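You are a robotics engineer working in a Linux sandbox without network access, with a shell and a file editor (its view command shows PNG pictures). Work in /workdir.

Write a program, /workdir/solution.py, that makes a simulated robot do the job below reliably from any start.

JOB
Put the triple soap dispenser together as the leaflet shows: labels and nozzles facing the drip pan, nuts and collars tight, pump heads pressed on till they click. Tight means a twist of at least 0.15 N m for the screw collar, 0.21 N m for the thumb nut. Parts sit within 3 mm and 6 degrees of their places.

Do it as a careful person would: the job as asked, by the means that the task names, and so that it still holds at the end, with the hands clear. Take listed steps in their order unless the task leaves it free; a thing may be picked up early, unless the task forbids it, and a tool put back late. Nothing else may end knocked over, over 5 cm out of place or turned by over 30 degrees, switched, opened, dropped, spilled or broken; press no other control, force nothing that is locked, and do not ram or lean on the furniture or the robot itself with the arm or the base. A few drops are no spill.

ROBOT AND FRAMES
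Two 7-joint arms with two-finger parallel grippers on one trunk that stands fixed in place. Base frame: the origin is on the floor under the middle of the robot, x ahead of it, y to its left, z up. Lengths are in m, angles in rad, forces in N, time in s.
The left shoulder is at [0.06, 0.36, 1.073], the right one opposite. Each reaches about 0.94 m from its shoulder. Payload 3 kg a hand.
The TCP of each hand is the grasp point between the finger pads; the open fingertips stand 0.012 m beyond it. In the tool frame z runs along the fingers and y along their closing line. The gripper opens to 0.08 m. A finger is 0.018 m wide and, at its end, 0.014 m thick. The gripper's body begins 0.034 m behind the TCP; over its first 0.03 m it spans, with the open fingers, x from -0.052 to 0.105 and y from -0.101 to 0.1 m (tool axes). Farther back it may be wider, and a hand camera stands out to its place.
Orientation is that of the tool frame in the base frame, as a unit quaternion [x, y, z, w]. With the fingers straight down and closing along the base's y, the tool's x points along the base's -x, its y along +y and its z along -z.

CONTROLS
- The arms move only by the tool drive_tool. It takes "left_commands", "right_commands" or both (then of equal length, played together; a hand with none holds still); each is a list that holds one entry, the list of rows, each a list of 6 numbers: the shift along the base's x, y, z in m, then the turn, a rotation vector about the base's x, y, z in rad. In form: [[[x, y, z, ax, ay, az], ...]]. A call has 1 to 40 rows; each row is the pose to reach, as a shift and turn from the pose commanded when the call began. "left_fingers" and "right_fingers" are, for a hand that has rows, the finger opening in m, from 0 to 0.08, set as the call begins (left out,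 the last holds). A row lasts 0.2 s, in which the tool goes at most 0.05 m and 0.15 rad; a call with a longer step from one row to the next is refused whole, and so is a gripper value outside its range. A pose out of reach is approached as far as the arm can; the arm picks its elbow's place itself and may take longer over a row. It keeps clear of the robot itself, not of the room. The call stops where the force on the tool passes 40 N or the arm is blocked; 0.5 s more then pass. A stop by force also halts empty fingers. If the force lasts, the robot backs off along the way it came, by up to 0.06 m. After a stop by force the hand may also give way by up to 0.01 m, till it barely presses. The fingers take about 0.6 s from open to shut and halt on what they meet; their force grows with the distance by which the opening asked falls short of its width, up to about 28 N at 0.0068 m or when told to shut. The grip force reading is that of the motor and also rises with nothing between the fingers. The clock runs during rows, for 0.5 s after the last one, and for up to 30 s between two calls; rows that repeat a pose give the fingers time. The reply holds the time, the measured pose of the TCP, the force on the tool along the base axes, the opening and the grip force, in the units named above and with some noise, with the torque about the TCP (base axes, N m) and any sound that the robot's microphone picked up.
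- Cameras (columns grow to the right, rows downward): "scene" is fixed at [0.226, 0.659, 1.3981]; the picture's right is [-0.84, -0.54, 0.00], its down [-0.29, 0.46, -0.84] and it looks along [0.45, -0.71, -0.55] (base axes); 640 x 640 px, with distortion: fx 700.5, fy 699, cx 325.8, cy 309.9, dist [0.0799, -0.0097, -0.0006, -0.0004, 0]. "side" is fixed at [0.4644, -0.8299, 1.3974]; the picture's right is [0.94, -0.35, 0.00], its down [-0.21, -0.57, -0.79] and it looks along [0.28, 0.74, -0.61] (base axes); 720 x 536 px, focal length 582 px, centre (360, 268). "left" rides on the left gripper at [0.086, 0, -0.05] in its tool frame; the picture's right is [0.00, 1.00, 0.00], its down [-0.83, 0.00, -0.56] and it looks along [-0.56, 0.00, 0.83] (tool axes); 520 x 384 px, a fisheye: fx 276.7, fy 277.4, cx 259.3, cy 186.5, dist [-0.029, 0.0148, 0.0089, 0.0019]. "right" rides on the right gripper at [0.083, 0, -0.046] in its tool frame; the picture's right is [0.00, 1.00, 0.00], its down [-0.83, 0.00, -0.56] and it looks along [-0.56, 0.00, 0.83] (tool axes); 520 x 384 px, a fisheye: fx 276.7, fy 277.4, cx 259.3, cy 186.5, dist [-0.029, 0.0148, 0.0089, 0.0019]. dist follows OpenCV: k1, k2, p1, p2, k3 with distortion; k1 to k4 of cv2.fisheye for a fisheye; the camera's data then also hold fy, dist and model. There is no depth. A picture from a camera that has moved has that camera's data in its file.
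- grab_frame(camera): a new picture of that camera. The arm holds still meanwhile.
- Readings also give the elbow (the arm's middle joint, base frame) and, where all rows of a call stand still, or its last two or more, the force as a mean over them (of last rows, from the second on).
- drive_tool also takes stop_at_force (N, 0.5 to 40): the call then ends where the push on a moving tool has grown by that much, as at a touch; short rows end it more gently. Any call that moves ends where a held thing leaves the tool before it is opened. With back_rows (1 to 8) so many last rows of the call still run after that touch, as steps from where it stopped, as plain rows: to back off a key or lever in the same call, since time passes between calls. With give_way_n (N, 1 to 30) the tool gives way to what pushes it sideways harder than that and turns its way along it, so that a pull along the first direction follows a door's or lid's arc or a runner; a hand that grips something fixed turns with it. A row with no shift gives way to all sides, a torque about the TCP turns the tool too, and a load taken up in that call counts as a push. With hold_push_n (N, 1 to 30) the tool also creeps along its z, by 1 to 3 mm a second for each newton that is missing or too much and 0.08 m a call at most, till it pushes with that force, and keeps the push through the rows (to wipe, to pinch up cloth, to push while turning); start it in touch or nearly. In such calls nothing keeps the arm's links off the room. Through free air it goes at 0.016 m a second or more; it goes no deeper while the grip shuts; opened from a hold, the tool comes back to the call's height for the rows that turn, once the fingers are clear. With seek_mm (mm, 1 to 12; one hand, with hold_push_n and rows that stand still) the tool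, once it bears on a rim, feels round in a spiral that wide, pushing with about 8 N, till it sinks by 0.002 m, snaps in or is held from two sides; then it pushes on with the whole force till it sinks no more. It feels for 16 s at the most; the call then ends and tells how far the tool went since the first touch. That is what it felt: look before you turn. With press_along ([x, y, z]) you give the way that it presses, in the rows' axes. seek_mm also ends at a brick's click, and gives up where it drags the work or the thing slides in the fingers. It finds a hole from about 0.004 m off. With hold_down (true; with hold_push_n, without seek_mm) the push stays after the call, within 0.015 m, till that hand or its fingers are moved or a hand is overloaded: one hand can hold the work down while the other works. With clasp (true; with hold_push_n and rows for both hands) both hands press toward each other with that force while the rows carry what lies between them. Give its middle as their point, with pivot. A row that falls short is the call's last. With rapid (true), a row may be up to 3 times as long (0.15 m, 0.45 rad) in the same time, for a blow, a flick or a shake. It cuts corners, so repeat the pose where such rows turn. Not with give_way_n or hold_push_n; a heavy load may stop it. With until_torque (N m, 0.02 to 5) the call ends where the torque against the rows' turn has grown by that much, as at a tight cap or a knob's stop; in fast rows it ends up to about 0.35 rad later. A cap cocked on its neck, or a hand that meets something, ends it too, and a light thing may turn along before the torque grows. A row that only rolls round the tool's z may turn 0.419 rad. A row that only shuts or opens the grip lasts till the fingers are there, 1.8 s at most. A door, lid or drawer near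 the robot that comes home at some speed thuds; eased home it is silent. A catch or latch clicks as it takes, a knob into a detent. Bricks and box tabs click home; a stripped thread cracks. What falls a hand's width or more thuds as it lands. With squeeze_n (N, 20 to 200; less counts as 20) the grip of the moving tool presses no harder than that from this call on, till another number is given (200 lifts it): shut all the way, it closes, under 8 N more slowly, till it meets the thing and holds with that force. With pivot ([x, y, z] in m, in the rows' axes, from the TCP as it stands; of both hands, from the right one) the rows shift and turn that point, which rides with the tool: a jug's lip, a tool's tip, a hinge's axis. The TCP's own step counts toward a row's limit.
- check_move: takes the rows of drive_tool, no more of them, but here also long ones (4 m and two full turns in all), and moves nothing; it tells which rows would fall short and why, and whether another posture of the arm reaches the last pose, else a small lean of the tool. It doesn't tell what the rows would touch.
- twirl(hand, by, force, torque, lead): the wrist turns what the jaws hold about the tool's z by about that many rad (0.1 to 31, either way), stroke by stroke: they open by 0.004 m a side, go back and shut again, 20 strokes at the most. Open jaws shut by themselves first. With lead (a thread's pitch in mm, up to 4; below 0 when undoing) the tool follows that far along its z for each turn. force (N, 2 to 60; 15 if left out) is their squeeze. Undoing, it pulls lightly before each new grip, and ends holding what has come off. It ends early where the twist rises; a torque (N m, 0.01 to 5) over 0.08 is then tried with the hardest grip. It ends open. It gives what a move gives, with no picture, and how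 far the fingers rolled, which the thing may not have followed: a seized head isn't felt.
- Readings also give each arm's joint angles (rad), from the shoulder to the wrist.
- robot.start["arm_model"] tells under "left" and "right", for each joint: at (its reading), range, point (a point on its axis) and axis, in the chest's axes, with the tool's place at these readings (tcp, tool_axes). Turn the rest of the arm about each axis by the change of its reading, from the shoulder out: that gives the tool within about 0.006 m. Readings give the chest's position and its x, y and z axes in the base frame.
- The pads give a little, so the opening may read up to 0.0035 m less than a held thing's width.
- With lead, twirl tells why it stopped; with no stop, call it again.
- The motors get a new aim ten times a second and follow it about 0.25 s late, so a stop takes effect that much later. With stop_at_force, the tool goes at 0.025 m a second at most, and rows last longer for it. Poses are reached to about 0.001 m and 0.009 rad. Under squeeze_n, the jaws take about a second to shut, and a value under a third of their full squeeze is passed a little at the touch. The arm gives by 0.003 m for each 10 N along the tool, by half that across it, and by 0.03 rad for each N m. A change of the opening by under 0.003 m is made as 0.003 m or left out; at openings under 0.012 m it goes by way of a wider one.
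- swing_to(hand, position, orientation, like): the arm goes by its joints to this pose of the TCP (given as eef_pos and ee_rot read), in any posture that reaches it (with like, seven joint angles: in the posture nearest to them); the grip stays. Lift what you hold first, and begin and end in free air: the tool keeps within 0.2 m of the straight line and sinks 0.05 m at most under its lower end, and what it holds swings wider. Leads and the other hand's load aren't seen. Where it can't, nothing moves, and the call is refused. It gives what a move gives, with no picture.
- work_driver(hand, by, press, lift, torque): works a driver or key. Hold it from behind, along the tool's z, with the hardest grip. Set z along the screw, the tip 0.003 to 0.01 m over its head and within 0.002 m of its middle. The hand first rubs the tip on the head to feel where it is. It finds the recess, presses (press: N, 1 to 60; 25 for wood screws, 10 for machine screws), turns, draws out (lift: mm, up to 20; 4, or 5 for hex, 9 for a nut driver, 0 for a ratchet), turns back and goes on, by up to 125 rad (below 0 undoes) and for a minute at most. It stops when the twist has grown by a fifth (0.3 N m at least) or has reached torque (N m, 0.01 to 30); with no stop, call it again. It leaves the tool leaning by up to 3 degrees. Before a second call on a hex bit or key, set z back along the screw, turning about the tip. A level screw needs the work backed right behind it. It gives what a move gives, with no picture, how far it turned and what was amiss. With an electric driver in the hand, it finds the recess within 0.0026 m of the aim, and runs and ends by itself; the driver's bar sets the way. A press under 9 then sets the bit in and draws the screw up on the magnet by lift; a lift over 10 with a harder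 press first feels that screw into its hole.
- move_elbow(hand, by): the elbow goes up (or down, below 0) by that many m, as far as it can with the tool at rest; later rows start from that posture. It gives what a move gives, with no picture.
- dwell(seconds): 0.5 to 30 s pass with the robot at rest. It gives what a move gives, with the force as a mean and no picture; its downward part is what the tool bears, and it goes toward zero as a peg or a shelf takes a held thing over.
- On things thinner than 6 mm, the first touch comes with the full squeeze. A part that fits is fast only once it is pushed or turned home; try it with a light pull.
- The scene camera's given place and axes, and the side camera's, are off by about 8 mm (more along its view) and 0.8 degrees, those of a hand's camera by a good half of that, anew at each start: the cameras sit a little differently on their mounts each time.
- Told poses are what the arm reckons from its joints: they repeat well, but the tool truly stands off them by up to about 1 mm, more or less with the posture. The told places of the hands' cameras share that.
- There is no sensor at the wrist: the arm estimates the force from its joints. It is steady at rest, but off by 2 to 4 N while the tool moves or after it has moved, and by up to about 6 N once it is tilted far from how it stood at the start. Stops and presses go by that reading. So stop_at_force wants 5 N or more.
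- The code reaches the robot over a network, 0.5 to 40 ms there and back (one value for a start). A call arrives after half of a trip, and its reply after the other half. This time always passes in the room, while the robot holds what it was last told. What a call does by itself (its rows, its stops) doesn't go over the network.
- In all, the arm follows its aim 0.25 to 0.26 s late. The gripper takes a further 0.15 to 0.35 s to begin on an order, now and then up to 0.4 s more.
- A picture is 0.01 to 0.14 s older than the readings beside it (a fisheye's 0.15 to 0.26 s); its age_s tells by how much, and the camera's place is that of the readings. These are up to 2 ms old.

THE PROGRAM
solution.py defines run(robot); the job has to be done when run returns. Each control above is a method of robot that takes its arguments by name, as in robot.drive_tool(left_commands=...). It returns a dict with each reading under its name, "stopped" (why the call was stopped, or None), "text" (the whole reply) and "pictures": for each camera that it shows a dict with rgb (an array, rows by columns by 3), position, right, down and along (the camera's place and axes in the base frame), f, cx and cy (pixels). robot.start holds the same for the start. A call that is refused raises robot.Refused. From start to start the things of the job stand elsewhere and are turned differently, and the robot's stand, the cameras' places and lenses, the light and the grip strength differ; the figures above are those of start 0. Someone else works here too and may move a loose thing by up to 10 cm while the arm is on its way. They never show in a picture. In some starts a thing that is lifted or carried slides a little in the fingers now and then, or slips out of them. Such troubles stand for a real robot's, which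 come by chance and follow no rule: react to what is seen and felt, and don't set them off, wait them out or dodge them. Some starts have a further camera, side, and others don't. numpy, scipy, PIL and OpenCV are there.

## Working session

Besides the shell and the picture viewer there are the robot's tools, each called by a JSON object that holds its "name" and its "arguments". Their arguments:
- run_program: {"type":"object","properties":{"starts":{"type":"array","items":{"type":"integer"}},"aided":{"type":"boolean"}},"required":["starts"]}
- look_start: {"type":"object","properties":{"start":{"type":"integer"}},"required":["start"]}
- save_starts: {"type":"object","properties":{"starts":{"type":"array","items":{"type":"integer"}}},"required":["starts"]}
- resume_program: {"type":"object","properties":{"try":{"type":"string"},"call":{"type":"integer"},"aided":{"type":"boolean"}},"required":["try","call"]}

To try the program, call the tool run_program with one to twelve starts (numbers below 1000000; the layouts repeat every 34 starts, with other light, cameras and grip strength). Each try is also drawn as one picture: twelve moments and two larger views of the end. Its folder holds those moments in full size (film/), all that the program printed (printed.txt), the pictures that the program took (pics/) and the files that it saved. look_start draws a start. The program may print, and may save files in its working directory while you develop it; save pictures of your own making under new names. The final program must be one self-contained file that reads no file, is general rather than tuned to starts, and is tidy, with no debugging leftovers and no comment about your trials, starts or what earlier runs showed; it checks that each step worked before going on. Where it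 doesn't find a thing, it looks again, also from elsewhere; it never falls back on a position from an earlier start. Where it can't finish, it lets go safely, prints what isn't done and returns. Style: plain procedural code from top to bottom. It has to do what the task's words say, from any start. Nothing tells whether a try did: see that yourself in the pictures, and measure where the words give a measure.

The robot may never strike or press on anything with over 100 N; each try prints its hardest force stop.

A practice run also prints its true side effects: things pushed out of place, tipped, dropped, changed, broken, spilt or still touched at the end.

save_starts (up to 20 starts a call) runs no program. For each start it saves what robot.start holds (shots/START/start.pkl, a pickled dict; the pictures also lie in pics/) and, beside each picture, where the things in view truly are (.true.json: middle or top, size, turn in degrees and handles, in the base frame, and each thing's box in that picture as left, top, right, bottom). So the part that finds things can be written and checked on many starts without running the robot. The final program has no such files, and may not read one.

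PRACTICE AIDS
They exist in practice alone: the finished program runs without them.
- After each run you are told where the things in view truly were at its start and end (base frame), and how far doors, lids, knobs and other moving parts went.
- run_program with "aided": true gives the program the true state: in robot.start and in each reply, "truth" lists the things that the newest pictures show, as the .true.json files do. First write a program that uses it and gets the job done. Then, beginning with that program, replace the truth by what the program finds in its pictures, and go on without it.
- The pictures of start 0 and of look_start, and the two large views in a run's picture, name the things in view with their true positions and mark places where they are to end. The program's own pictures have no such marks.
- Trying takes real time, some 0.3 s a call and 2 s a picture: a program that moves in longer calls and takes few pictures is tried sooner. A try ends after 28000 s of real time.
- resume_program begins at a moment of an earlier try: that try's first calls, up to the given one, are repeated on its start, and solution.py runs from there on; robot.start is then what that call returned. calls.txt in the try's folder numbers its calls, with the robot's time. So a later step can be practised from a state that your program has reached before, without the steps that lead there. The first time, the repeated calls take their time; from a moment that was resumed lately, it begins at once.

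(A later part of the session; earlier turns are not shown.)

```bash
cd /workdir; ls; wc -l src/*; cat mk.sh; ls runs | tail -30
```

```text
droptest.py
e.py
e1.py
ed.py
geo.py
lg.sh
lib0.py
mk.sh
mkres.py
mont.py
off.py
p1.py
p2.py
p3.py
p4.py
p5.py
p6.py
p7.py
p8.py
pall.sh
pics
res.py
runs
scan.py
shots
solution.py
src
start0
stress.py
summ.py
t1.py
t10.py
t11.py
t12.py
t13.py
t14.py
t15.py
t16.py
t17.py
t18.py
t19.py
t2.py
t20.py
t21.py
t22.py
t23.py
t24.py
t25.py
t26.py
t27.py
t28.py
t29.py
t3.py
t30.py
t31.py
t32.py
t33.py
t34.py
t35.py
t36.py
t37.py
t38.py
t39.py
t4.py
t40.py
t41.py
t42.py
t43.py
t44.py
t45.py
t46.py
t47.py
t48.py
t49.py
t5.py
t50.py
t51.py
t52.py
t53.py
t54.py
t55.py
t56.py
t57.py
t58.py
t6.py
t7.py
t8.py
t9.py
tune.py
v
x1.py
x2.py
   65 src/a_head.py
  105 src/b_move.py
  178 src/c_shapes.py
  209 src/d_camera.py
  319 src/e_find.py
  303 src/f_plan.py
  288 src/g_look.py
  378 src/h_act.py
   51 src/z_main.py
   50 src/zz_dev.py
 1946 total
#!/bin/sh
cd /workdir
if [ "$1" = final ]; then cat src/[a-z]_*.py | grep -v '# DEV$' > solution.py
else cat src/[a-z]_*.py src/zz_dev.py $1 > solution.py; fi
python -c "import solution" && wc -l solution.py
031_start70
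031_start71
031_start72
031_start75
031_start78
031_start81
031_start84
031_start93
032_start102
032_start105
032_start107
032_start108
032_start111
032_start120
032_start121
032_start125
032_start129
032_start130
032_start132
032_start133
033_start102
033_start108
033_start111
033_start121
033_start125
033_start129
033_start48
033_start50
033_start60
033_start67
```

```bash
cd /workdir; cat src/a_head.py src/b_move.py src/c_shapes.py
```

```text
"""Assembles the triple soap dispenser with two arms, guided by the hand cameras."""
import functools
import itertools

import cv2
import numpy as np
from scipy.optimize import least_squares
from scipy.spatial.transform import Rotation

HANDS = ('left', 'right')
SHOULDER = {'left': np.array([0.06, 0.36, 1.073]), 'right': np.array([0.06, -0.36, 1.073])}
SIDE = {'left': 1, 'right': -1}
LONGEST_STRETCH = 0.714
UP = np.array([0.0, 0.0, 1.0])

state = {}


# ---------------------------------------------------------------- poses

def turn(axis, angle):
    return Rotation.from_rotvec(np.asarray(axis, float) * angle).as_matrix()


def pose(position=(0, 0, 0), rotation=None):
    matrix = np.eye(4)
    matrix[:3, 3] = position
    if rotation is not None:
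        matrix[:3, :3] = rotation
    return matrix


def shifted(matrix, shift):
    return pose(shift) @ matrix


def nudged(matrix, step):
    """The pose after a shift and a turn, both given in its own axes."""
    return matrix @ pose(step[:3], Rotation.from_rotvec(step[3:]).as_matrix())


def apply(matrix, points):
    return points @ matrix[:3, :3].T + matrix[:3, 3]


def gap(a, b):
    """Distance and angle between two poses."""
    cosine = (np.trace(a[:3, :3].T @ b[:3, :3]) - 1) / 2
    return np.linalg.norm(a[:3, 3] - b[:3, 3]), np.arccos(np.clip(cosine, -1, 1))


def unit(vectors):
    return vectors / (np.linalg.norm(vectors, axis=-1, keepdims=True) + 1e-12)


def swing(one, other):
    """The shortest turn that takes one direction to the other."""
    axis = np.cross(one, other)
    return turn(unit(axis), np.arctan2(np.linalg.norm(axis), one @ other))


def downward(yaw=0.0, lean=0.0):
    """Tool axes with the fingers down; at yaw 0 the camera is on the robot's side, and lean lowers it."""
    return turn(UP, yaw) @ turn((0, 1, 0), -lean) @ np.diag([-1.0, 1.0, -1.0])


# ---------------------------------------------------------------- arms

class Mishap(Exception):
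    """A step did not go as planned."""


class Slip(Mishap):
    """The part has left the fingers."""


def call(control, **arguments):
    try:
        reply = getattr(state['robot'], control)(**arguments)
    except state['robot'].Refused as refusal:
        raise Mishap(str(refusal)) from refusal
    state['readings'].update(reply)
    return reply


def tool_pose(hand):
    readings = state['readings']
    return pose(readings[hand + '_eef_pos'], Rotation.from_quat(readings[hand + '_ee_rot']).as_matrix())


def opening(hand):
    return state['readings'][hand + '_width']


def wrist_point(hand, tools):
    """Where the forearm ends when the hand is at these poses."""
    along = tools[..., :3, 2]
    flange = tools[..., :3, 3] - 0.207 * along
    inward = SHOULDER[hand] - flange
    return flange + 0.088 * unit(inward - along * np.sum(inward * along, axis=-1, keepdims=True))


def wrist_roll(hand, tools):
    """The last joint's angle, about, counted from the middle of its range."""
    seen = np.einsum('...ij,...i->...j', tools[..., :3, :3], SHOULDER[hand] - tools[..., :3, 3])
    angle = np.arctan2(seen[..., 1], seen[..., 0]) + SIDE[hand] * np.pi / 4
    return (angle + np.pi) % (2 * np.pi) - np.pi


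def stretch(hand, tools):
    return np.linalg.norm(wrist_point(hand, tools) - SHOULDER[hand], axis=-1)


def wrist_bend(hand, tools):
    """How far the hand stays from lining up with the forearm, where the wrist would flip, while it leans over to these poses."""
    reach = wrist_point(hand, tools) - SHOULDER[hand]
    length = np.linalg.norm(reach, axis=-1, keepdims=True)
    slope = np.arccos(np.minimum(1, (length ** 2 + 0.0476) / (0.786 * length))) + 0.21 - np.arcsin(reach[..., 2:] / length)
    forearm, lean = unit(reach[..., :2]) * np.cos(slope), tools[..., :2, 2]
    along = np.sum(forearm * lean, axis=-1, keepdims=True) / (np.sum(lean ** 2, axis=-1, keepdims=True) + 1e-9)
    return np.linalg.norm(forearm - np.clip(along, 0, 1) * lean, axis=-1)


def in_reach(hand, tools):
    return (stretch(hand, tools) < LONGEST_STRETCH) & (abs(wrist_roll(hand, tools)) < 2.7)


def between(hand, start, end, step, angle_step=0.14):
    """Poses on the straight way from start to end; the wrist rolls the way its range allows."""
    tilt = Rotation.from_matrix(swing(start[:3, 2], end[:3, 2])).as_rotvec()
    rest = (turn(tilt, 1) @ start[:3, :3]).T @ end[:3, :3]
    roll = np.arctan2(rest[1, 0], rest[0, 0])
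    roll += 2 * np.pi * round((wrist_roll(hand, start) - wrist_roll(hand, end) - roll) / (2 * np.pi))
    count = int(max(1, np.ceil(gap(start, end)[0] / step), np.ceil(np.hypot(roll, np.linalg.norm(tilt)) / angle_step)))
    return [pose(start[:3, 3] + part * (end[:3, 3] - start[:3, 3]),
                 turn(tilt, part) @ start[:3, :3] @ turn(UP, roll * part))
            for part in np.arange(1, count + 1) / count]


def as_rows(start, poses):
    return [[*map(float, p[:3, 3] - start[:3, 3]),
             *map(float, Rotation.from_matrix(p[:3, :3] @ start[:3, :3].T).as_rotvec())] for p in poses]


def forget_aim(hand):
    """After a touch the commanded pose is unknown; it is learnt again from the next free moves."""
    state['aim'][hand] = tool_pose(hand)
    state['free moves'][hand] = 0


def move(hand, *targets, step=0.045, angle_step=0.14, fingers=None, **options):
    """Drives the hand through the targets. Returns why it was stopped, or None."""
    poses = []
    for start, end in zip((state['aim'][hand], *targets), targets):
        poses += between(hand, start, end, step, angle_step)
    if fingers is not None:
        options[hand + '_fingers'] = float(fingers)
    for first in range(0, len(poses), 20):
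        chunk = poses[first:first + 20]
        reply = call('drive_tool', **{hand + '_commands': [as_rows(state['aim'][hand], chunk)]}, **options)
        state['aim'][hand] = chunk[-1]
        if reply['stopped']:
            forget_aim(hand)
            return reply['stopped']
    state['free moves'][hand] += 1
    miss = np.linalg.inv(targets[-1]) @ tool_pose(hand)
    trust = 1.0 if gap(np.eye(4), miss)[0] > 0.002 else max(0.25, 1 / state['free moves'][hand])
    state['aim'][hand] = nudged(targets[-1], trust * np.r_[miss[:3, 3], Rotation.from_matrix(miss[:3, :3]).as_rotvec()])
    return None


# ---------------------------------------------------------------- shapes
# A solid is [centre x, y, z, half size x, y, z, round]; round ones are cylinders along z.
# A shape's 'solids' hide and collide; its 'outline' holds the edges that show well in a picture.

def box(x, y, z):
    ranges = np.array([r if np.ndim(r) else (-r, r) for r in (x, y, z)], float)
    return [*ranges.mean(1), *(np.ptp(ranges, axis=1) / 2), 0]


def cylinder(radius, z, x=0.0, y=0.0):
    return [x, y, np.mean(z), radius, radius, np.ptp(z) / 2, 1]


def top_of(solid):
    return [*solid[:2], solid[2] + solid[5], *solid[3:5], 0, solid[6]]


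def ring(radius, z, y=0.0):
    return cylinder(radius, (z, z), y=y)


def shape(outlined, plain=(), marks=()):
    return dict(outline=np.array([*outlined, *marks]), solids=np.array([*outlined, *plain]))


TABLE_HEIGHT = 0.74
MAT_THICKNESS = 0.009
POCKETS = {'shampoo': 0.07, 'conditioner': 0.0, 'body wash': -0.07}
POSTS = (-0.13, 0.13)
HOLDERS = {'pump': [(x, -0.223, 0.104) for x in (-0.111, -0.045, 0.021)], 'bar': [(0.083, 0, 0.012)], 'grate': [(-0.16, -0.114, 0.01)]}
PEGS = [(x, -0.29) for x in (-0.115, -0.025, 0.065)] + [(x, -0.35) for x in (-0.045, 0.045)]
MAT = box((-0.2045, 0.1135), 0.379, (-MAT_THICKNESS, 0))
TABLE = box((-0.245, 0.4), 0.6, (-0.04, -MAT_THICKNESS))
LEAFLET = [box((0.138 + 0.575 * z, 0.4), 0.225, (z, z + 0.03)) for z in np.arange(-0.01, 0.26, 0.03)]
CLOTHS = [box((0.16, 0.4), 0.55, (-MAT_THICKNESS, 0.025)), box((0.2, 0.4), 0.55, (0.025, 0.08))]
PLATE = box((-0.095, 0.035), 0.15, (0, 0.0115))
BLOCK = box(0.031, 0.105, (0.0135, 0.034))
SUPPORTS = [*[box((-0.179, -0.139), (y - 0.0035, y + 0.0035), (0, 0.01)) for y in (-0.169, -0.059)],
            *[box((0.058, 0.108), (y - 0.0035, y + 0.0035), (0, 0.012)) for y in (-0.1, 0.1)]]
RACK = box((-0.146, 0.055), (-0.241, -0.205), (0.097, 0.1045))
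PAN = box(0.0248, 0.0952, (0, 0.0177))
GRATE = box(0.0198, 0.0902, (0, 0.0105))
TAB = box(0.0026, 0.012, (0.01, 0.028))
BAR = box(0.0222, 0.1452, (0, 0.0061))

# The base's frame lies under its middle pocket, with x away from the drip pan; the mat's lies where the base is set out.
# A part's frame lies under its middle, with the label or nozzle toward -x.
SHAPES = {
    'base': shape([BLOCK, *[cylinder(0.006, (0.0125, 0.105), y=y) for y in POSTS],
                   *[cylinder(0.0035, (0.105, 0.1257), y=y) for y in POSTS]], [PLATE], [top_of(PLATE)]),
    'mat': shape([RACK], [*SUPPORTS, *[cylinder(0.0035, (0, 0.008), x, y) for x, y in PEGS],
                          *[box((x, x + 0.01), (-0.241, -0.205), (0, 0.097)) for x in (-0.146, 0.045)]], [top_of(MAT)]),
    'table': shape([], [MAT, TABLE]),
    'backdrop': shape([], [*CLOTHS, *LEAFLET]),
    'pan': shape([PAN], marks=[box(0.0222, 0.0926, (0.0177, 0.0177))]),
    'grate': shape([], [GRATE, TAB], [top_of(GRATE), top_of(TAB), *[box(0.0162, (y - 0.003, y + 0.003), (0.0105, 0.0105)) for y in (-0.055, 0.055)],
                                      box(0.0163, 0.0847, (0.0105, 0.0105))]),
    'flask': shape([box(0.0234, 0.0234, (0, 0.0912)), cylinder(0.0128, (0.093, 0.1163))], marks=[ring(0.0091, 0.116)]),
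    'bar': shape([], [BAR], [top_of(BAR), *[ring(0.0139, 0.0061, y) for y in POCKETS.values()], *[ring(0.0038, 0.0061, y) for y in POSTS]]),
    'nut': shape([cylinder(0.0139, (0.007, 0.0175))], [cylinder(0.008, (0, 0.007))], [ring(0.0041, 0.0172), ring(0.008, 0.0001)]),
    'pump': shape([cylinder(0.0074, (-0.027, 0)), cylinder(0.0127, (0, 0.003)), cylinder(0.0069, (0.003, 0.0185)),
                   cylinder(0.0038, (0.0185, 0.03)), cylinder(0.0022, (-0.1, -0.037))], [cylinder(0.005, (-0.037, -0.027))]),
    'collar': shape([cylinder(0.0179, (0, 0.017))], marks=[ring(0.007, 0.0175), ring(0.0145, 0.0001)]),
    'head': shape([cylinder(0.01, (0, 0.016)), cylinder(0.012, (0.0163, 0.0195)), box((-0.0517, -0.012), 0.0042, (0.014, 0.0195))],
                  [cylinder(0.0025, (0.01, 0.014), x=-0.047)]),
}
SHAPES['base on mat'] = {key: np.vstack([SHAPES['base'][key], SHAPES['mat'][key]]) for key in ('outline', 'solids')}


def finger_solids(width):
    return np.array([box(x, sorted((side * (width / 2 + inner), side * (width / 2 + outer))), z)
                     for side in (1, -1) for x, inner, outer, z in
                     ((0.009, 0, 0.0145, (-0.008, 0.012)), (0.01, 0.002, 0.021, (-0.02, -0.008)),
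                      (0.011, 0.006, 0.028, (-0.034, -0.02)))])


FINGERTIP = 0.0125
CAMERA = np.array([0.085, 0, -0.048])
HAND_SOLIDS = np.array([box(0.021, 0.101, (-0.06, -0.034)), box(0.032, 0.101, (-0.112, -0.06)),
                        box((-0.053, -0.02), 0.015, (-0.087, -0.042)), box((0.02, 0.112), 0.014, (-0.085, -0.045)),
                        cylinder(0.046, (-0.25, -0.112))])


def distance_to(solids, points):
    """Distance of each point from the nearest solid, below zero inside."""
    offset = abs(points[:, None] - solids[:, :3])
    is_round = solids[:, 6] > 0
    offset[:, is_round, 0] = np.hypot(offset[:, is_round, 0], offset[:, is_round, 1])
    offset[:, is_round, 1] = 0
    beyond = offset - solids[:, 3:6]
    return (np.linalg.norm(np.maximum(beyond, 0), axis=2) + np.minimum(beyond.max(2), 0)).min(1)


def hidden_by(solids, points, eye):
    """Tells for each point whether a solid lies between it and the eye."""
    start = points[:, None] - solids[:, :3]
    ray = (eye - points)[:, None] + 1e-9
    half = solids[:, 3:6] - 0.0004
    a, b = (-half - start) / ray, (half - start) / ray
    near, far = np.minimum(a, b).max(2), np.maximum(a, b).min(2)
    flat = np.sum(ray[..., :2] ** 2, axis=2)
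    middle = -np.sum(start[..., :2] * ray[..., :2], axis=2) / flat
    chord = middle ** 2 - (np.sum(start[..., :2] ** 2, axis=2) - half[:, 0] ** 2) / flat
    reach = np.where(solids[:, 6] > 0, np.sign(chord) * np.sqrt(abs(chord)), np.inf)
    return (np.maximum(np.maximum(near, middle - reach), 0) < np.minimum(np.minimum(far, middle + reach), 1)).any(1)


def line_samples(a, b, spacing):
    length = np.linalg.norm(b - a)
    count = int(np.clip(length / spacing, 1, 24))
    return np.c_[a + (b - a) * (np.arange(count)[:, None] + 0.5) / count, np.tile((b - a) / length, (count, 1))]


def ring_samples(x, y, z, radius, spacing):
    angles = np.linspace(0, 2 * np.pi, int(max(8, 2 * np.pi * radius / spacing)), endpoint=False)
    cos, sin = np.cos(angles), np.sin(angles)
    return np.c_[x + radius * cos, y + radius * sin, z + 0 * cos, -sin, cos, 0 * cos]


def edge_samples(kind, eye, spacing):
    """Points and tangents on the edges of a shape as seen from the eye, all in its own frame."""
    samples = []
    for solid in SHAPES[kind]['outline']:
        centre, half = solid[:3], solid[3:6]
        if solid[6] and not half[2]:
            samples.append(ring_samples(*centre, half[0], spacing))
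        elif solid[6]:
            samples += [ring_samples(*centre[:2], centre[2] + end * half[2], half[0], spacing) for end in (1, -1)]
            toward = eye[:2] - centre[:2]
            for side in (1, -1):
                angle = np.arctan2(toward[1], toward[0]) + side * np.arccos(min(1, half[0] / np.linalg.norm(toward)))
                rim = centre + half[0] * np.array([np.cos(angle), np.sin(angle), 0])
                samples.append(line_samples(rim - half * UP, rim + half * UP, spacing))
        else:
            for axis, first, second in itertools.product(range(3), (1, -1), (1, -1)):
                a, b = (np.roll((end, first, second), axis) for end in (-0.92, 0.92))
                if half[2] or a[2] == 1:
                    samples.append(line_samples(centre + half * a, centre + half * b, spacing))
    return np.vstack(samples)


def surface_points(solids, spacing):
    """Points all over the outside of the solids."""
    parts = []
    for solid in solids:
        axes = [np.linspace(-1, 1, 1 + int(np.ceil(2 * half / spacing))) for half in solid[3:6]]
        points = np.stack(np.meshgrid(*axes), axis=-1).reshape(-1, 3)
        points = points[abs(points).max(1) == 1]
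        if solid[6]:
            points[:, :2] = unit(points[:, :2]) * abs(points[:, :2]).max(1, keepdims=True)
        parts.append(solid[:3] + points * solid[3:6])
    points = np.vstack(parts)
    return points[distance_to(solids, points) > -1e-4]


SKIN = {kind: surface_points(SHAPES[kind]['solids'], 0.004) for kind in ('pan', 'grate', 'flask', 'bar', 'nut', 'pump', 'collar', 'head')}


def middle(thing):
    return apply(thing['pose'], SHAPES[thing['kind']]['solids'][0, :3])


def known_parts(but=None):
    return [part for part in state['parts'] if not part['lost'] and (but is None or part['number'] != but['number'])]


def scenery(but=None):
    """What can hide a part from the cameras."""
    return [state['mat'], state['base'], *known_parts(but)]


def obstacles(but=None):
    return [dict(state['mat'], kind='table'), dict(state['mat'], kind='backdrop'), *scenery(but)]


def parts_named(name):
    return [part for part in state['parts'] if part['name'] == name]
```

```bash
cd /workdir; cat src/d_camera.py src/e_find.py
```

```text
# ---------------------------------------------------------------- cameras

# How far a hand's camera may sit off its told place, along and about its own axes.
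MOUNT_SPREAD = np.array([0.005, 0.005, 0.008, 0.01, 0.01, 0.01])


def make_view(hand, picture, tool, width):
    u, _, v = np.linalg.svd(np.column_stack([picture['right'], picture['down'], picture['along']]))
    return dict(hand=hand, tool=tool, width=width, told=pose(picture['position'], u @ v), rgb=np.asarray(picture['rgb']),
                focal=np.array([picture['f'], picture['fy']]), centre=np.array([picture['cx'], picture['cy']]),
                lens=np.r_[picture['dist'][::-1], 1.0],
                smooth=cv2.GaussianBlur(np.sqrt(np.asarray(picture['rgb'], np.float32) + 10), (0, 0), 0.7))


def camera_pose(view, mount=None):
    return nudged(view['told'], state['mount'][view['hand']] if mount is None else mount)


def project(view, points, mount=None):
    camera = camera_pose(view, mount)
    local = (points - camera[:3, 3]) @ camera[:3, :3]
    radius = np.hypot(local[..., 0], local[..., 1]) + 1e-12
    angle = np.arctan2(radius, local[..., 2])
    return view['centre'] + view['focal'] * local[..., :2] * (angle * np.polyval(view['lens'], angle ** 2) / radius)[..., None]


def sight_lines(view, pixels, mount=None):
    flat = (pixels - view['centre']) / view['focal']
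    angle = radius = np.linalg.norm(flat, axis=1) + 1e-12
    for _ in range(8):
        angle = radius / np.polyval(view['lens'], angle ** 2)
    return np.c_[flat * (np.sin(angle) / radius)[:, None], np.cos(angle)] @ camera_pose(view, mount)[:3, :3].T


def sample(image, pixels, how=cv2.INTER_LINEAR):
    """The image's values at an array of pixels with two leading axes."""
    pixels = pixels.astype(np.float32)
    return cv2.remap(image, pixels[..., 0], pixels[..., 1], how)


def in_frame(view, pixels):
    height, width = view['rgb'].shape[:2]
    u, v = pixels[..., 0], pixels[..., 1]
    return (u > 6) & (u < width - 7) & (v > 6) & (v < 0.88 * height) & (np.hypot(u - width / 2, v - height / 2) < 0.57 * width)


def visible(view, points, things):
    """Tells for each point whether it is in the picture and not behind the fingers or one of the things."""
    eye = camera_pose(view)[:3, 3]
    seen = in_frame(view, project(view, points))
    fingers = finger_solids(view['width']) + [0, 0, 0, 0.002, 0.0015, 0.002, 0]
    for solids, place in [(fingers, view['tool'])] + [(SHAPES[t['kind']]['solids'], t['pose']) for t in things]:
        inverse = np.linalg.inv(place)
        seen[seen] = ~hidden_by(solids, apply(inverse, points[seen]), apply(inverse, eye))
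    return seen


def calibrate_by_features(views):
    """How the camera sits on its mount, from features that several of its pictures share."""
    sift = cv2.SIFT_create(1200, contrastThreshold=0.02)
    features = []
    for view in views:
        grey = cv2.resize(cv2.cvtColor(view['rgb'], cv2.COLOR_RGB2GRAY), None, fx=2, fy=2, interpolation=cv2.INTER_CUBIC)
        points, descriptors = sift.detectAndCompute(grey, None)
        features.append(((np.array([p.pt for p in points]) + 0.25) / 2 - 0.5, descriptors))
    pairs = []
    for i, j in itertools.combinations(range(len(views)), 2):
        matches = [m for m, other in cv2.BFMatcher().knnMatch(features[i][1], features[j][1], k=2)
                   if m.distance < 0.65 * other.distance]
        a, b = features[i][0][[m.queryIdx for m in matches]], features[j][0][[m.trainIdx for m in matches]]
        moved = np.linalg.norm(a - b, axis=1) > 3
        if moved.sum() > 3:
            pairs.append((views[i], views[j], a[moved], b[moved]))

    def misfit(mount):
        errors = [mount / MOUNT_SPREAD]
        for one, other, a, b in pairs:
            baseline = camera_pose(other, mount)[:3, 3] - camera_pose(one, mount)[:3, 3]
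            first, second = sight_lines(one, a, mount), sight_lines(other, b, mount)
            normals = np.cross(baseline, first), np.cross(baseline, second)
            errors.append(one['focal'][0] * np.sum(first * normals[1], axis=1) / np.linalg.norm(np.hstack(normals), axis=1))
        return np.concatenate(errors)

    mount = np.zeros(6)
    for scale in (3, 1, 0.4):
        mount = least_squares(misfit, mount, loss='cauchy', f_scale=scale, x_scale=0.001).x
    return mount


# ---------------------------------------------------------------- fitting shapes to edges

def visible_edges(view, thing, others):
    """Points on the thing's edges that the picture should show: in its own frame, as pixels, and their normals."""
    place, eye = thing['pose'], camera_pose(view)[:3, 3]
    spacing = max(0.002, 0.018 * np.linalg.norm(eye - place[:3, 3]))
    samples = edge_samples(thing['kind'], apply(np.linalg.inv(place), eye), spacing)
    samples = samples[visible(view, apply(place, samples[:, :3]), [thing, *others])]
    pixels = project(view, apply(place, samples[:, :3]))
    tangent = unit(project(view, apply(place, samples[:, :3] + 1e-4 * samples[:, 3:])) - pixels)
    return samples[:, :3], pixels, tangent[:, ::-1] * (-1, 1)


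def edge_field(view):
    """Each pixel's edge as a vector at twice the angle of its normal, up to 1 long on the edge's crest."""
    if 'field' not in view:
        across, down = (cv2.Sobel(view['smooth'], -1, *order, scale=0.125) for order in ((1, 0), (0, 1)))
        field = np.stack([np.sum(across ** 2 - down ** 2, axis=2), np.sum(2 * across * down, axis=2)], axis=-1)
        view['field'] = field / (cv2.dilate(np.linalg.norm(field, axis=2), np.ones((5, 5)))[..., None] + 0.1)
    return view['field']


def doubled(normals):
    return np.c_[normals[:, 0] ** 2 - normals[:, 1] ** 2, 2 * normals[:, 0] * normals[:, 1]]


def edge_evidence(thing, views, others):
    """How strongly the pictures show edges that run along the thing's own: about 0.55 where it is, 0.1 by chance."""
    edges = [(view, *visible_edges(view, thing, others)[1:]) for view in views]
    total = sum(np.sum(sample(edge_field(view), pixels[None]) * doubled(normals)) for view, pixels, normals in edges if len(pixels))
    return total / max(25, sum(len(pixels) for _, pixels, _ in edges))


def align(thing, views, others, spread, frame):
    """Tries many steps within the spread and returns the one that lays the thing's edges best on the pictures'."""
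    edges = [visible_edges(view, thing, others) for view in views]
    count = max(25, sum(len(points) for points, _, _ in edges))
    steps = np.zeros((30, 6))
    for blur, shrink in ((3, 1.2), (2, 0.5), (1.3, 0.25), (0.8, 0.12), (0.5, 0.06)):
        tried = np.repeat(np.vstack([steps, np.zeros((4, 6))]), 30, axis=0)
        steps = np.vstack([steps, tried + shrink * spread * state['random'].normal(size=tried.shape)])
        scores = -0.006 * np.sum((steps / spread) ** 2, axis=1)
        for view, (points, _, normals) in zip(views, edges):
            if len(points):
                local = apply(np.linalg.inv(frame) @ thing['pose'], points)
                moved = local @ Rotation.from_rotvec(-steps[:, 3:]).as_matrix() + steps[:, None, :3]
                field = sample(cv2.GaussianBlur(edge_field(view), (0, 0), blur), project(view, apply(frame, moved)))
                scores += np.hypot(1, blur) * np.sum(field * doubled(normals), axis=(1, 2)) / count
        steps = steps[np.argsort(-scores)[:30]]
    return steps[0]


def match_edges(view, thing, others, reach):
    """Looks across each visible model edge for the picture's edge.

    Returns the model points, the pixels found, the edges' normals and how many points were tried."""
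    points, pixels, normal = visible_edges(view, thing, others)
    if not len(points):
        return points, pixels, normal, 0
    tangent = normal[:, ::-1] * (1, -1)
    offsets = np.arange(-reach - 1, reach + 1.01, 0.25)
    across = pixels[:, None] + offsets[:, None] * normal[:, None]
    profile = sum(sample(view['smooth'], across + side * tangent[:, None], cv2.INTER_CUBIC) for side in (-1.2, 0, 1.2)) / 3
    slope = np.linalg.norm(profile[:, 4:] - profile[:, :-4], axis=2)
    before, here, after = slope[:, :-2], slope[:, 1:-1], slope[:, 2:]
    offsets = offsets[3:-3]
    merit = np.sqrt(here) * np.exp(-0.5 * (offsets / reach) ** 2) * ((here >= before) & (here >= after) & (here > 0.3))
    best = np.arange(len(merit)), merit.argmax(1)
    found = merit[best] > 0
    fine = 0.125 * (before[best] - after[best]) / np.minimum(before[best] - 2 * here[best] + after[best], -1e-6)
    targets = pixels + (offsets[best[1]] + fine)[:, None] * normal
    return points[found], targets[found], normal[found], len(points)


def fit(thing, views, others, spread, reaches=None, frame=None, with_mount=False):
    """Moves a thing so that its edges lie on those in the pictures. Returns the share of edges that agree.

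    The spread tells how far it may be off along and about the axes of the frame (the base's, if none is given)."""
    anchor = thing['pose']
    if frame is None:
        frame = pose(middle(thing))
    offset = np.linalg.inv(frame) @ anchor
    mount = state['mount'][views[0]['hand']]
    spread = np.r_[spread, MOUNT_SPREAD / 4] if with_mount else np.array(spread)
    step = np.zeros(len(spread))
    if reaches is None:
        step, reaches = align(thing, views, others, spread, frame), (2, 1.5, 1.5)
        thing['pose'] = nudged(frame, step) @ offset
    for reach in reaches:
        matches = [match_edges(view, thing, others, reach) for view in views]

        def misfit(values):
            place = nudged(frame, values[:6]) @ offset
            return np.concatenate([
                np.sum((project(view, apply(place, points), mount + values[6:] if with_mount else None) - targets) * normals, axis=1)
                for view, (points, targets, normals, _) in zip(views, matches)])

        errors = misfit(step)
        slopes = np.column_stack([(misfit(step + 1e-5 * e) - errors) / 1e-5 for e in np.eye(len(step))])
        change = np.zeros(len(step))
        for scale in (reach, reach / 2, reach / 3, reach / 3):
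            weights = 1 / (1 + ((errors + slopes @ change) / scale) ** 2) * min(1, 60 / max(1, len(errors)))
            change = -np.linalg.solve(slopes.T * weights @ slopes + np.diag(spread ** -2.0),
                                      slopes.T * weights @ errors + step / spread ** 2)
        step += change
        thing['pose'] = nudged(frame, step[:6]) @ offset
        if with_mount:
            state['mount'][views[0]['hand']] = mount + step[6:]
    return np.sum(abs(misfit(step)) < 0.7) / max(25, sum(match[3] for match in matches))


def refit(thing, views, others, spread, frame=None):
    """Fits a thing close to where it is thought to be, or farther off if the pictures clearly agree better there."""
    far = dict(thing)
    share = fit(thing, views, others, 0.4 * np.array(spread), (2.5, 2, 1.5), frame)
    far_share = fit(far, views, others, spread, None, frame)
    if far_share > share + 0.08:
        thing['pose'], share = far['pose'], far_share
    return share


# ---------------------------------------------------------------- finding things

# Colours as log(red / green) and log(blue / green), counted from the mat's.
TINTS = {'mat': (0, 0), 'wood': (0.37, -0.31), 'grey': (0.21, -0.04), 'cloth': (0.95, 0.05),
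         'shampoo': (0.66, -0.63), 'conditioner': (0.45, 0.04), 'body wash': (-0.22, -0.44)}
# How bright the grey parts are, as the log of their ratio to the mat.
TONES = {'pan': (0, 9), 'pump': (-0.1, 9), 'grate': (-9, 0.35), 'nut': (-9, 0.15), 'head': (-9, 0.15)}
CELL = 0.002
CELLS = np.stack(np.meshgrid(np.arange(0.5, 0.96, CELL), np.arange(-0.8, 0.8, CELL), [0.0], indexing='ij'), axis=-1)[:, :, 0]

# The ways a part can rest, as turns about its x and y in degrees, and the turn about the vertical after which it repeats.
RESTS = {'flask': [(0, 0, 90), (0, 90, 360)], 'pan': [(0, 0, 180)], 'grate': [(0, 0, 180)], 'bar': [(0, 0, 180)],
         'collar': [(0, 0, 1)], 'nut': [(0, 0, 1)], 'head': [(0, 0, 360)], 'pump': [(0, 84, 360)]}
# The further ways in which it can rest after a fall.
TUMBLES = {'collar': [(0, 90, 360), (180, 0, 1)], 'nut': [(0, 90, 360), (180, 0, 1)], 'head': [(85, -8, 360), (-85, -8, 360), (180, 0, 360)]}
# How high above the mat a falling part may be caught: on the base's plate, on the pan or the block, on the rack or the bar.
LEDGES = (0.0115, 0.031, 0.107)


def rest_rotation(rest):
    return Rotation.from_euler('xy', rest[:2], degrees=True).as_matrix()


def tints_of(colours, hand):
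    logs = np.log((colours + np.float32(8)) / (state['mat colour'][hand] + 8))
    return logs[..., ::2] - logs[..., 1:2], logs[..., 1]


def learn_mat_colour(view):
    """The mat is the bluest large area on the table."""
    pixels = project(view, CELLS[30:180:3, 200:600:3] + TABLE_HEIGHT * UP)
    colours = sample(view['rgb'], pixels)[in_frame(view, pixels)] + 1.0
    blueness = np.log(colours[:, 2] / colours[:, 0])
    state['mat colour'][view['hand']] = np.median(colours[abs(blueness - np.percentile(blueness, 80)) < 0.08], axis=0)


def likeness(view, thing):
    """An image that tells how well each pixel's colour suits the thing."""
    if 'classes' not in view:
        tints, view['tones'] = tints_of(cv2.GaussianBlur(view['rgb'], (0, 0), 0.8), view['hand'])
        nearest = np.argmin([np.sum((tints - np.float32(tint)) ** 2, axis=2) for tint in TINTS.values()], axis=0)
        view['classes'] = {name: nearest == i for i, name in enumerate(TINTS)}
    grey, tones = view['classes']['grey'], view['tones']
    if thing['kind'] == 'flask':
        return np.float32(view['classes'][thing['name']] + 0.7 * grey)
    in_own_shadow = view['tool'][2, 3] < TABLE_HEIGHT + 0.15
    low, high = (-9, 9) if in_own_shadow else TONES.get(thing['kind'], (-9, 9))
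    return np.float32((grey | (tones < -1.2)) & (tones > low) & (tones < high))


def uncovered(view, things, above=0.0):
    """An image that is 1 where the picture shows neither the fingers nor one of the things that reach above that height."""
    image = np.ones(view['rgb'].shape[:2], np.uint8)
    fingers = finger_solids(view['width']) + [0, 0, 0, 0.003, 0.003, 0.003, 0]
    camera = camera_pose(view)
    for solids, place in [(fingers, view['tool'])] + [(SHAPES[t['kind']]['solids'], t['pose']) for t in things]:
        for solid in solids:
            points = apply(place, surface_points(solid[None], max(solid[3:6]) / 2))
            points = points[unit(points - camera[:3, 3]) @ camera[:3, 2] > 0.2]
            if len(points) and points[:, 2].max() > above:
                cv2.fillConvexPoly(image, cv2.convexHull(np.int32(project(view, points).round())), 0)
    return cv2.erode(image, np.ones((3, 3)))


def ground_height(points, ceiling=0.013):
    """The height of the highest flat top under each point, leaving out those more than the ceiling above the mat."""
    mat = state['mat']['pose']
    heights = np.full(points.shape[:-1], -MAT_THICKNESS)
    grounds = [(thing['pose'], SHAPES[thing['kind']]['solids']) for thing in scenery() if thing.get('mounted', True)]
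    for place, solids in [(mat, [MAT]), *grounds]:
        local = apply(np.linalg.inv(place), points)
        for solid in solids:
            top = place[2, 3] + solid[2] + solid[5] - mat[2, 3]
            if top < ceiling and not solid[6]:
                heights[(abs(local[..., :2] - solid[:2]) < solid[3:5]).all(-1) & (heights < top)] = top
    return mat[2, 3] + heights


def skin_and_ground(part):
    """Points all over a part and the height of what is below each."""
    skin = apply(part['pose'], SKIN[part['kind']])
    return skin, ground_height(skin, max(0.013, middle(part)[2] - state['mat']['pose'][2, 3]))


TIPPINGS = Rotation.from_rotvec([(x, y, 0) for x in range(-20, 21) for y in range(-20, 21) if np.hypot(x, y) < 21], degrees=True).as_matrix()


def turned_about(place, centre, rotation):
    return pose(centre, rotation) @ shifted(place, -centre)


def set_down(part):
    """The pose in which the part comes to rest on the ground below it, tipping a little if it must."""
    centre = middle(part)
    skin, ground = skin_and_ground(part)
    heights = np.max(ground - TIPPINGS[:, 2] @ (skin - centre).T, axis=1)
    best = np.argmin(heights + 0.004 * np.arccos(TIPPINGS[:, 2, 2]) ** 2)
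    return shifted(turned_about(part['pose'], centre, TIPPINGS[best]), (heights[best] - centre[2]) * UP)


def occupancy(thing, views, masks, points):
    """For each point of a level grid, how far the pictures agree that the thing's colour is there."""
    total, weight = np.zeros(points.shape[:2]), np.zeros(points.shape[:2])
    for view, mask in zip(views, masks):
        pixels = project(view, points)
        distance = np.linalg.norm(points - camera_pose(view)[:3, 3], axis=2)
        counts = in_frame(view, pixels) * sample(mask, pixels, cv2.INTER_NEAREST) * (distance < 0.55) / distance ** 2
        total += counts * sample(likeness(view, thing), pixels)
        weight += counts
    return np.float32(((total + 0.5) / (weight + 1)) ** 2)


def best_matches(occupied, solids, rotation, height, yaws, allowed=True):
    """Where the cut through the solids at that height suits the occupied cells best: score, cell and rotation."""
    size = int((np.max(np.linalg.norm(abs(solids[:, :3]) + solids[:, 3:6], axis=1)) + 0.012) / CELL)
    steps = np.arange(-size, size + 1) * CELL
    plane = np.stack(np.meshgrid(steps, steps, [height], indexing='ij'), axis=-1).reshape(-1, 3)
    scores = []
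    for yaw in yaws:
        depth = distance_to(solids, plane @ turn(UP, yaw) @ rotation).reshape(len(steps), -1)
        inside = depth < 0.0005
        around = cv2.dilate(np.uint8(inside), cv2.getStructuringElement(cv2.MORPH_ELLIPSE, (9, 9))) & ~inside
        scores.append(cv2.filter2D(occupied, -1, np.float32(inside / inside.sum() - around / around.sum())))
    best = np.where(allowed, np.max(scores, axis=0), -1)
    peaks = np.argwhere(best == cv2.dilate(best, np.ones((9, 9))))
    peaks = sorted(map(tuple, peaks), key=lambda cell: -best[cell])[:3]
    return [(best[cell], cell, turn(UP, yaws[np.argmax([score[cell] for score in scores])]) @ rotation) for cell in peaks]


def find_base(views, kind):
    """Looks for the base all over the table. Returns the share of its edges that agree, and the base."""
    base = dict(kind=kind)
    occupied = occupancy(base, views, [uncovered(view, []) for view in views], CELLS + (TABLE_HEIGHT + 0.02) * UP)
    found = []
    for _, cell, rotation in best_matches(occupied, np.array([PLATE]), np.eye(3), 0.01, np.radians(range(-21, 22, 3))):
        place = pose(CELLS[cell] + (TABLE_HEIGHT + MAT_THICKNESS) * UP, rotation)
        trial = dict(base, pose=place)
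        share = fit(trial, views, [], (0.01, 0.01, 0.01, 0.002, 0.002, 0.05), (8, 6, 4, 3, 2, 1.5))
        found.append((share, trial))
    return max(found, key=lambda entry: entry[0])


def best_views(thing, views, others, count=4):
    """The pictures that show most of the thing from close by."""
    skin = apply(thing['pose'], SKIN[thing['kind']][::7])
    worth = [np.mean(visible(view, skin, others)) ** 2 / np.linalg.norm(camera_pose(view)[:3, 3] - middle(thing)) for view in views]
    return [views[i] for i in np.argsort(worth)[::-1][:count] if worth[i] >= 0.2 * max(worth)]


def coloured_share(thing, views, others):
    """How much of what the pictures should show of the thing has its colour."""
    skin = apply(thing['pose'], SKIN[thing['kind']])
    values = [sample(likeness(view, thing), project(view, skin)[None])[0, visible(view, skin, others)] for view in views]
    return np.sum(np.concatenate(values)) / max(1, sum(map(len, values)))


def rate(part, views, others):
    """Scores a pose by the part's edges and colour in the pictures."""
    part['score'] = edge_evidence(part, views, others) * min(1, coloured_share(part, views, others) / 0.6)


def score_of(part):
    return part['score']


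def colour_around(part, views):
    """How much of what is right around the part in the pictures has its colour."""
    around = []
    for view in views:
        free = uncovered(view, [part])
        around.append(likeness(view, part)[free & cv2.dilate(uncovered(view, []) - free, np.ones((11, 11))) > 0])
    return np.sum(np.concatenate(around)) / max(1, sum(map(len, around)))


def loneliness(part, views):
    """A factor on the score: a blob all by itself is likely the part, a patch of a larger one is not."""
    return max(0.5, 1.6 - 1.5 * colour_around(part, views))


def guess_poses(part, views, others, ledge):
    """Rough poses in which the part may rest on the table or the mat, or on a ledge that high above the mat."""
    kind, mat = part['kind'], state['mat']['pose']
    local = apply(np.linalg.inv(mat), CELLS)
    on_table = (abs(local[..., 1]) < 0.57) & (local[..., 0] > -0.255) & (local[..., 0] < 0.15)
    cells, ground = CELLS, ground_height(CELLS, ledge + 0.005)
    allowed = room_around((CELLS + ground[..., None] * UP).reshape(-1, 3), [dict(state['mat'], kind='backdrop')]).reshape(ground.shape) > 0.006
    if ledge:
        near = abs(local[0, :, 1]) < 0.33
        allowed &= cv2.dilate(np.uint8(ground > mat[2, 3] + ledge - 0.005), np.ones((15, 15))) > 0
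        cells, on_table, allowed, ground = CELLS[:, near], on_table[:, near], allowed[:, near], np.array(mat[2, 3] + ledge)
    masks = [uncovered(view, others, ledge and ground + 0.006) for view in views]
    guesses = []
    for rest in RESTS[kind] + TUMBLES.get(kind, []) * part['fallen']:
        rotation = rest_rotation(rest)
        heights = SKIN[kind] @ rotation[2]
        cut = np.clip(np.percentile(heights, 40 if kind == 'pump' else 70), heights.min() + 0.004, heights.min() + 0.03)
        levels = (0.01, 0.7 * np.ptp(heights)) if kind == 'flask' else (cut - heights.min(),)
        occupied = on_table * np.min([occupancy(part, views, masks, cells + (ground + level)[..., None] * UP) for level in levels], axis=0)
        yaws = np.radians(range(0, rest[2], 4 if kind in ('bar', 'pan', 'grate', 'pump') else 10))
        guesses += [(score, pose(cells[cell] + (ledge and ground - heights.min()) * UP, turned))
                    for score, cell, turned in best_matches(occupied, SHAPES[kind]['solids'], rotation, cut, yaws, allowed)]
    if kind == 'pump':
        guesses += [(score, turned_about(place, place[:3, 3], turn(UP, np.pi))) for score, place in guesses]
    best = max(score for score, _ in guesses)
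    return [place for score, place in guesses if score >= best - 0.4 * abs(best)]


def search(part, views, others, ledge=0):
    """Looks for a part that rests on the ground or on a ledge. Returns it in the pose that scores best."""
    trials = []
    for place, reaches in itertools.product(guess_poses(part, views, others, ledge), [(5, 4, 3), None] if ledge else [(5, 4, 3)]):
        trial = dict(part, pose=set_down(dict(part, pose=place)))
        chosen = best_views(trial, views, others)
        if not ledge:
            slide_onto_colour(trial, chosen, others)
        settle(trial, chosen, others, reaches)
        trials.append(trial)
    polished = []
    for trial in sorted(trials, key=score_of, reverse=True)[:3 if ledge else 4]:
        trial = polish(trial, views, others)
        chosen = best_views(trial, views, others)
        if ledge:
            contrast = coloured_share(trial, chosen, others) - colour_around(trial, chosen)
            trial['score'] *= np.clip(contrast / 0.4, 0, 1.4 if len(chosen) > 1 else 0.7)
        elif part['fallen']:
            trial['score'] *= loneliness(trial, chosen)
        polished.append(trial)
        if trial['score'] > (0.8 if part['fallen'] and not ledge else 0.33):
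            break
    return max(polished, key=score_of)


def slide_onto_colour(part, views, others):
    """Shifts and turns a part over the ground until the pictures show its colour all over it."""
    centre = middle(part)
    skin = apply(part['pose'], state['random'].choice(SKIN[part['kind']], 200))
    seen = [skin[visible(view, skin, others)] - centre for view in views]
    images = [cv2.GaussianBlur(likeness(view, part), (0, 0), 1.5) for view in views]
    best, spread = np.zeros(3), np.array([0.01, 0.01, 0.028 / np.max(np.linalg.norm((skin - centre)[:, :2], axis=1))])
    for shrink in (1, 0.6, 0.3, 0.15):
        steps = best + shrink * spread * np.vstack([np.zeros(3), state['random'].uniform(-1, 1, (400, 3))])
        turns = Rotation.from_rotvec(-steps[:, 2:] * UP).as_matrix()
        scores = sum(sample(image, project(view, points @ turns + centre + (steps * (1, 1, 0))[:, None])).sum(1)
                     for view, image, points in zip(views, images, seen) if len(points))
        best = steps[np.argmax(scores)]
    part['pose'] = shifted(turned_about(part['pose'], centre, turn(UP, best[2])), best * (1, 1, 0))
    part['pose'] = set_down(part)


def levelling(rotation):
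    """The turn that sets the most upright of the rotation's axes exactly upright, and its angle."""
    axis = rotation[:, np.argmax(abs(rotation[2]))]
    error = np.cross(axis, np.sign(axis[2]) * UP)
    angle = np.arcsin(np.linalg.norm(error))
    return turn(unit(error), angle), angle


def settle(part, views, others, reaches):
    """Fits a resting part's pose from a rough one and scores it by its edges, its colour and its height."""
    tilt = 0.02 if part['kind'] in ('pan', 'nut', 'collar') else 0.07
    fit(part, views, others, (0.005, 0.005, 0.003, tilt, tilt, 0.15), reaches)
    level, angle = levelling(part['pose'][:3, :3])
    if angle < 0.07:
        part['pose'], tilt = turned_about(part['pose'], middle(part), level), 0.001
    fit(part, views, others, (0.002, 0.002, 0.002, tilt, tilt, 0.1), (2, 1.5))
    skin, ground = skin_and_ground(part)
    off_ground = max(0, abs(np.min(skin[:, 2] - ground)) - 0.005)
    buried = max(0, -room_around(skin, [thing for thing in others if thing.get('mounted')]).min() - 0.004)
    rate(part, views, others)
    part['score'] /= 1 + ((off_ground + buried) / 0.004) ** 2


def polish(part, views, others):
    """Fits the part again from poses near its own and returns the best fit."""
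    views = best_views(part, views, others)
    settle(part, views, others, (3,))
    radius = np.max(np.linalg.norm((apply(part['pose'], SKIN[part['kind']]) - middle(part))[:, :2], axis=1))
    for attempt in range(24):
        if part['score'] > (0.5 if attempt < 6 else 0.38):
            break
        step = state['random'].normal(size=6) * (0.003, 0.003, 0.002, 0.12, 0.12, 0.013 / radius)
        trial = dict(part, pose=shifted(turned_about(part['pose'], middle(part), turn(step[3:], 1)), step[:3]))
        if attempt % 2 == 0 or attempt < 6 and part['kind'] == 'pan':
            trial['pose'] = set_down(trial)
        settle(trial, views, others, None if attempt % 3 == 1 else (5, 4, 3))
        if trial['score'] > part['score'] + 0.015:
            part = trial
    return part


def read_label(flask, views):
    """Turns the flask's frame so that its label lies toward -x, as far as the faces seen so far tell."""
    patches = np.array([[(-0.0242, y, z) for y in np.linspace(-0.013, 0.013, 9) for z in np.linspace(*span, 4)]
                        for span in ((0.036, 0.062), (0.072, 0.077))])
    faces, sureness = flask['faces'], flask['sureness']
    for face, view in itertools.product(range(4), views):
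        place = flask['pose'] @ pose(rotation=turn(UP, face * np.pi / 2))
        points = apply(place, patches)
        toward = camera_pose(view)[:3, 3] - points[0].mean(0)
        facing = unit(toward) @ -place[:3, 0]
        worth = facing / max(0.15, np.linalg.norm(toward))
        seen = visible(view, points.reshape(-1, 3), scenery(flask)).reshape(2, -1)
        if facing > 0.2 and seen.mean(1).min() > 0.5 and worth > sureness[face]:
            likeness(view, flask)
            tones, grey = (sample(np.float32(image), project(view, points)) for image in (view['tones'], view['classes']['grey']))
            faces[face] = tones[0, seen[0]].mean() - tones[1, seen[1]].mean() + 0.3 * grey[0, seen[0]].mean()
            sureness[face] = worth
    best = int(np.argmax(faces))
    flask.update(pose=flask['pose'] @ pose(rotation=turn(UP, best * np.pi / 2)), faces=np.roll(faces, -best), sureness=np.roll(sureness, -best))


def forget_label(flask):
    flask.update(faces=np.full(4, 0.45), sureness=np.zeros(4))


def label_is_known(flask):
    return flask['faces'][0] > 0.45 or np.count_nonzero(flask['sureness']) == 3
```

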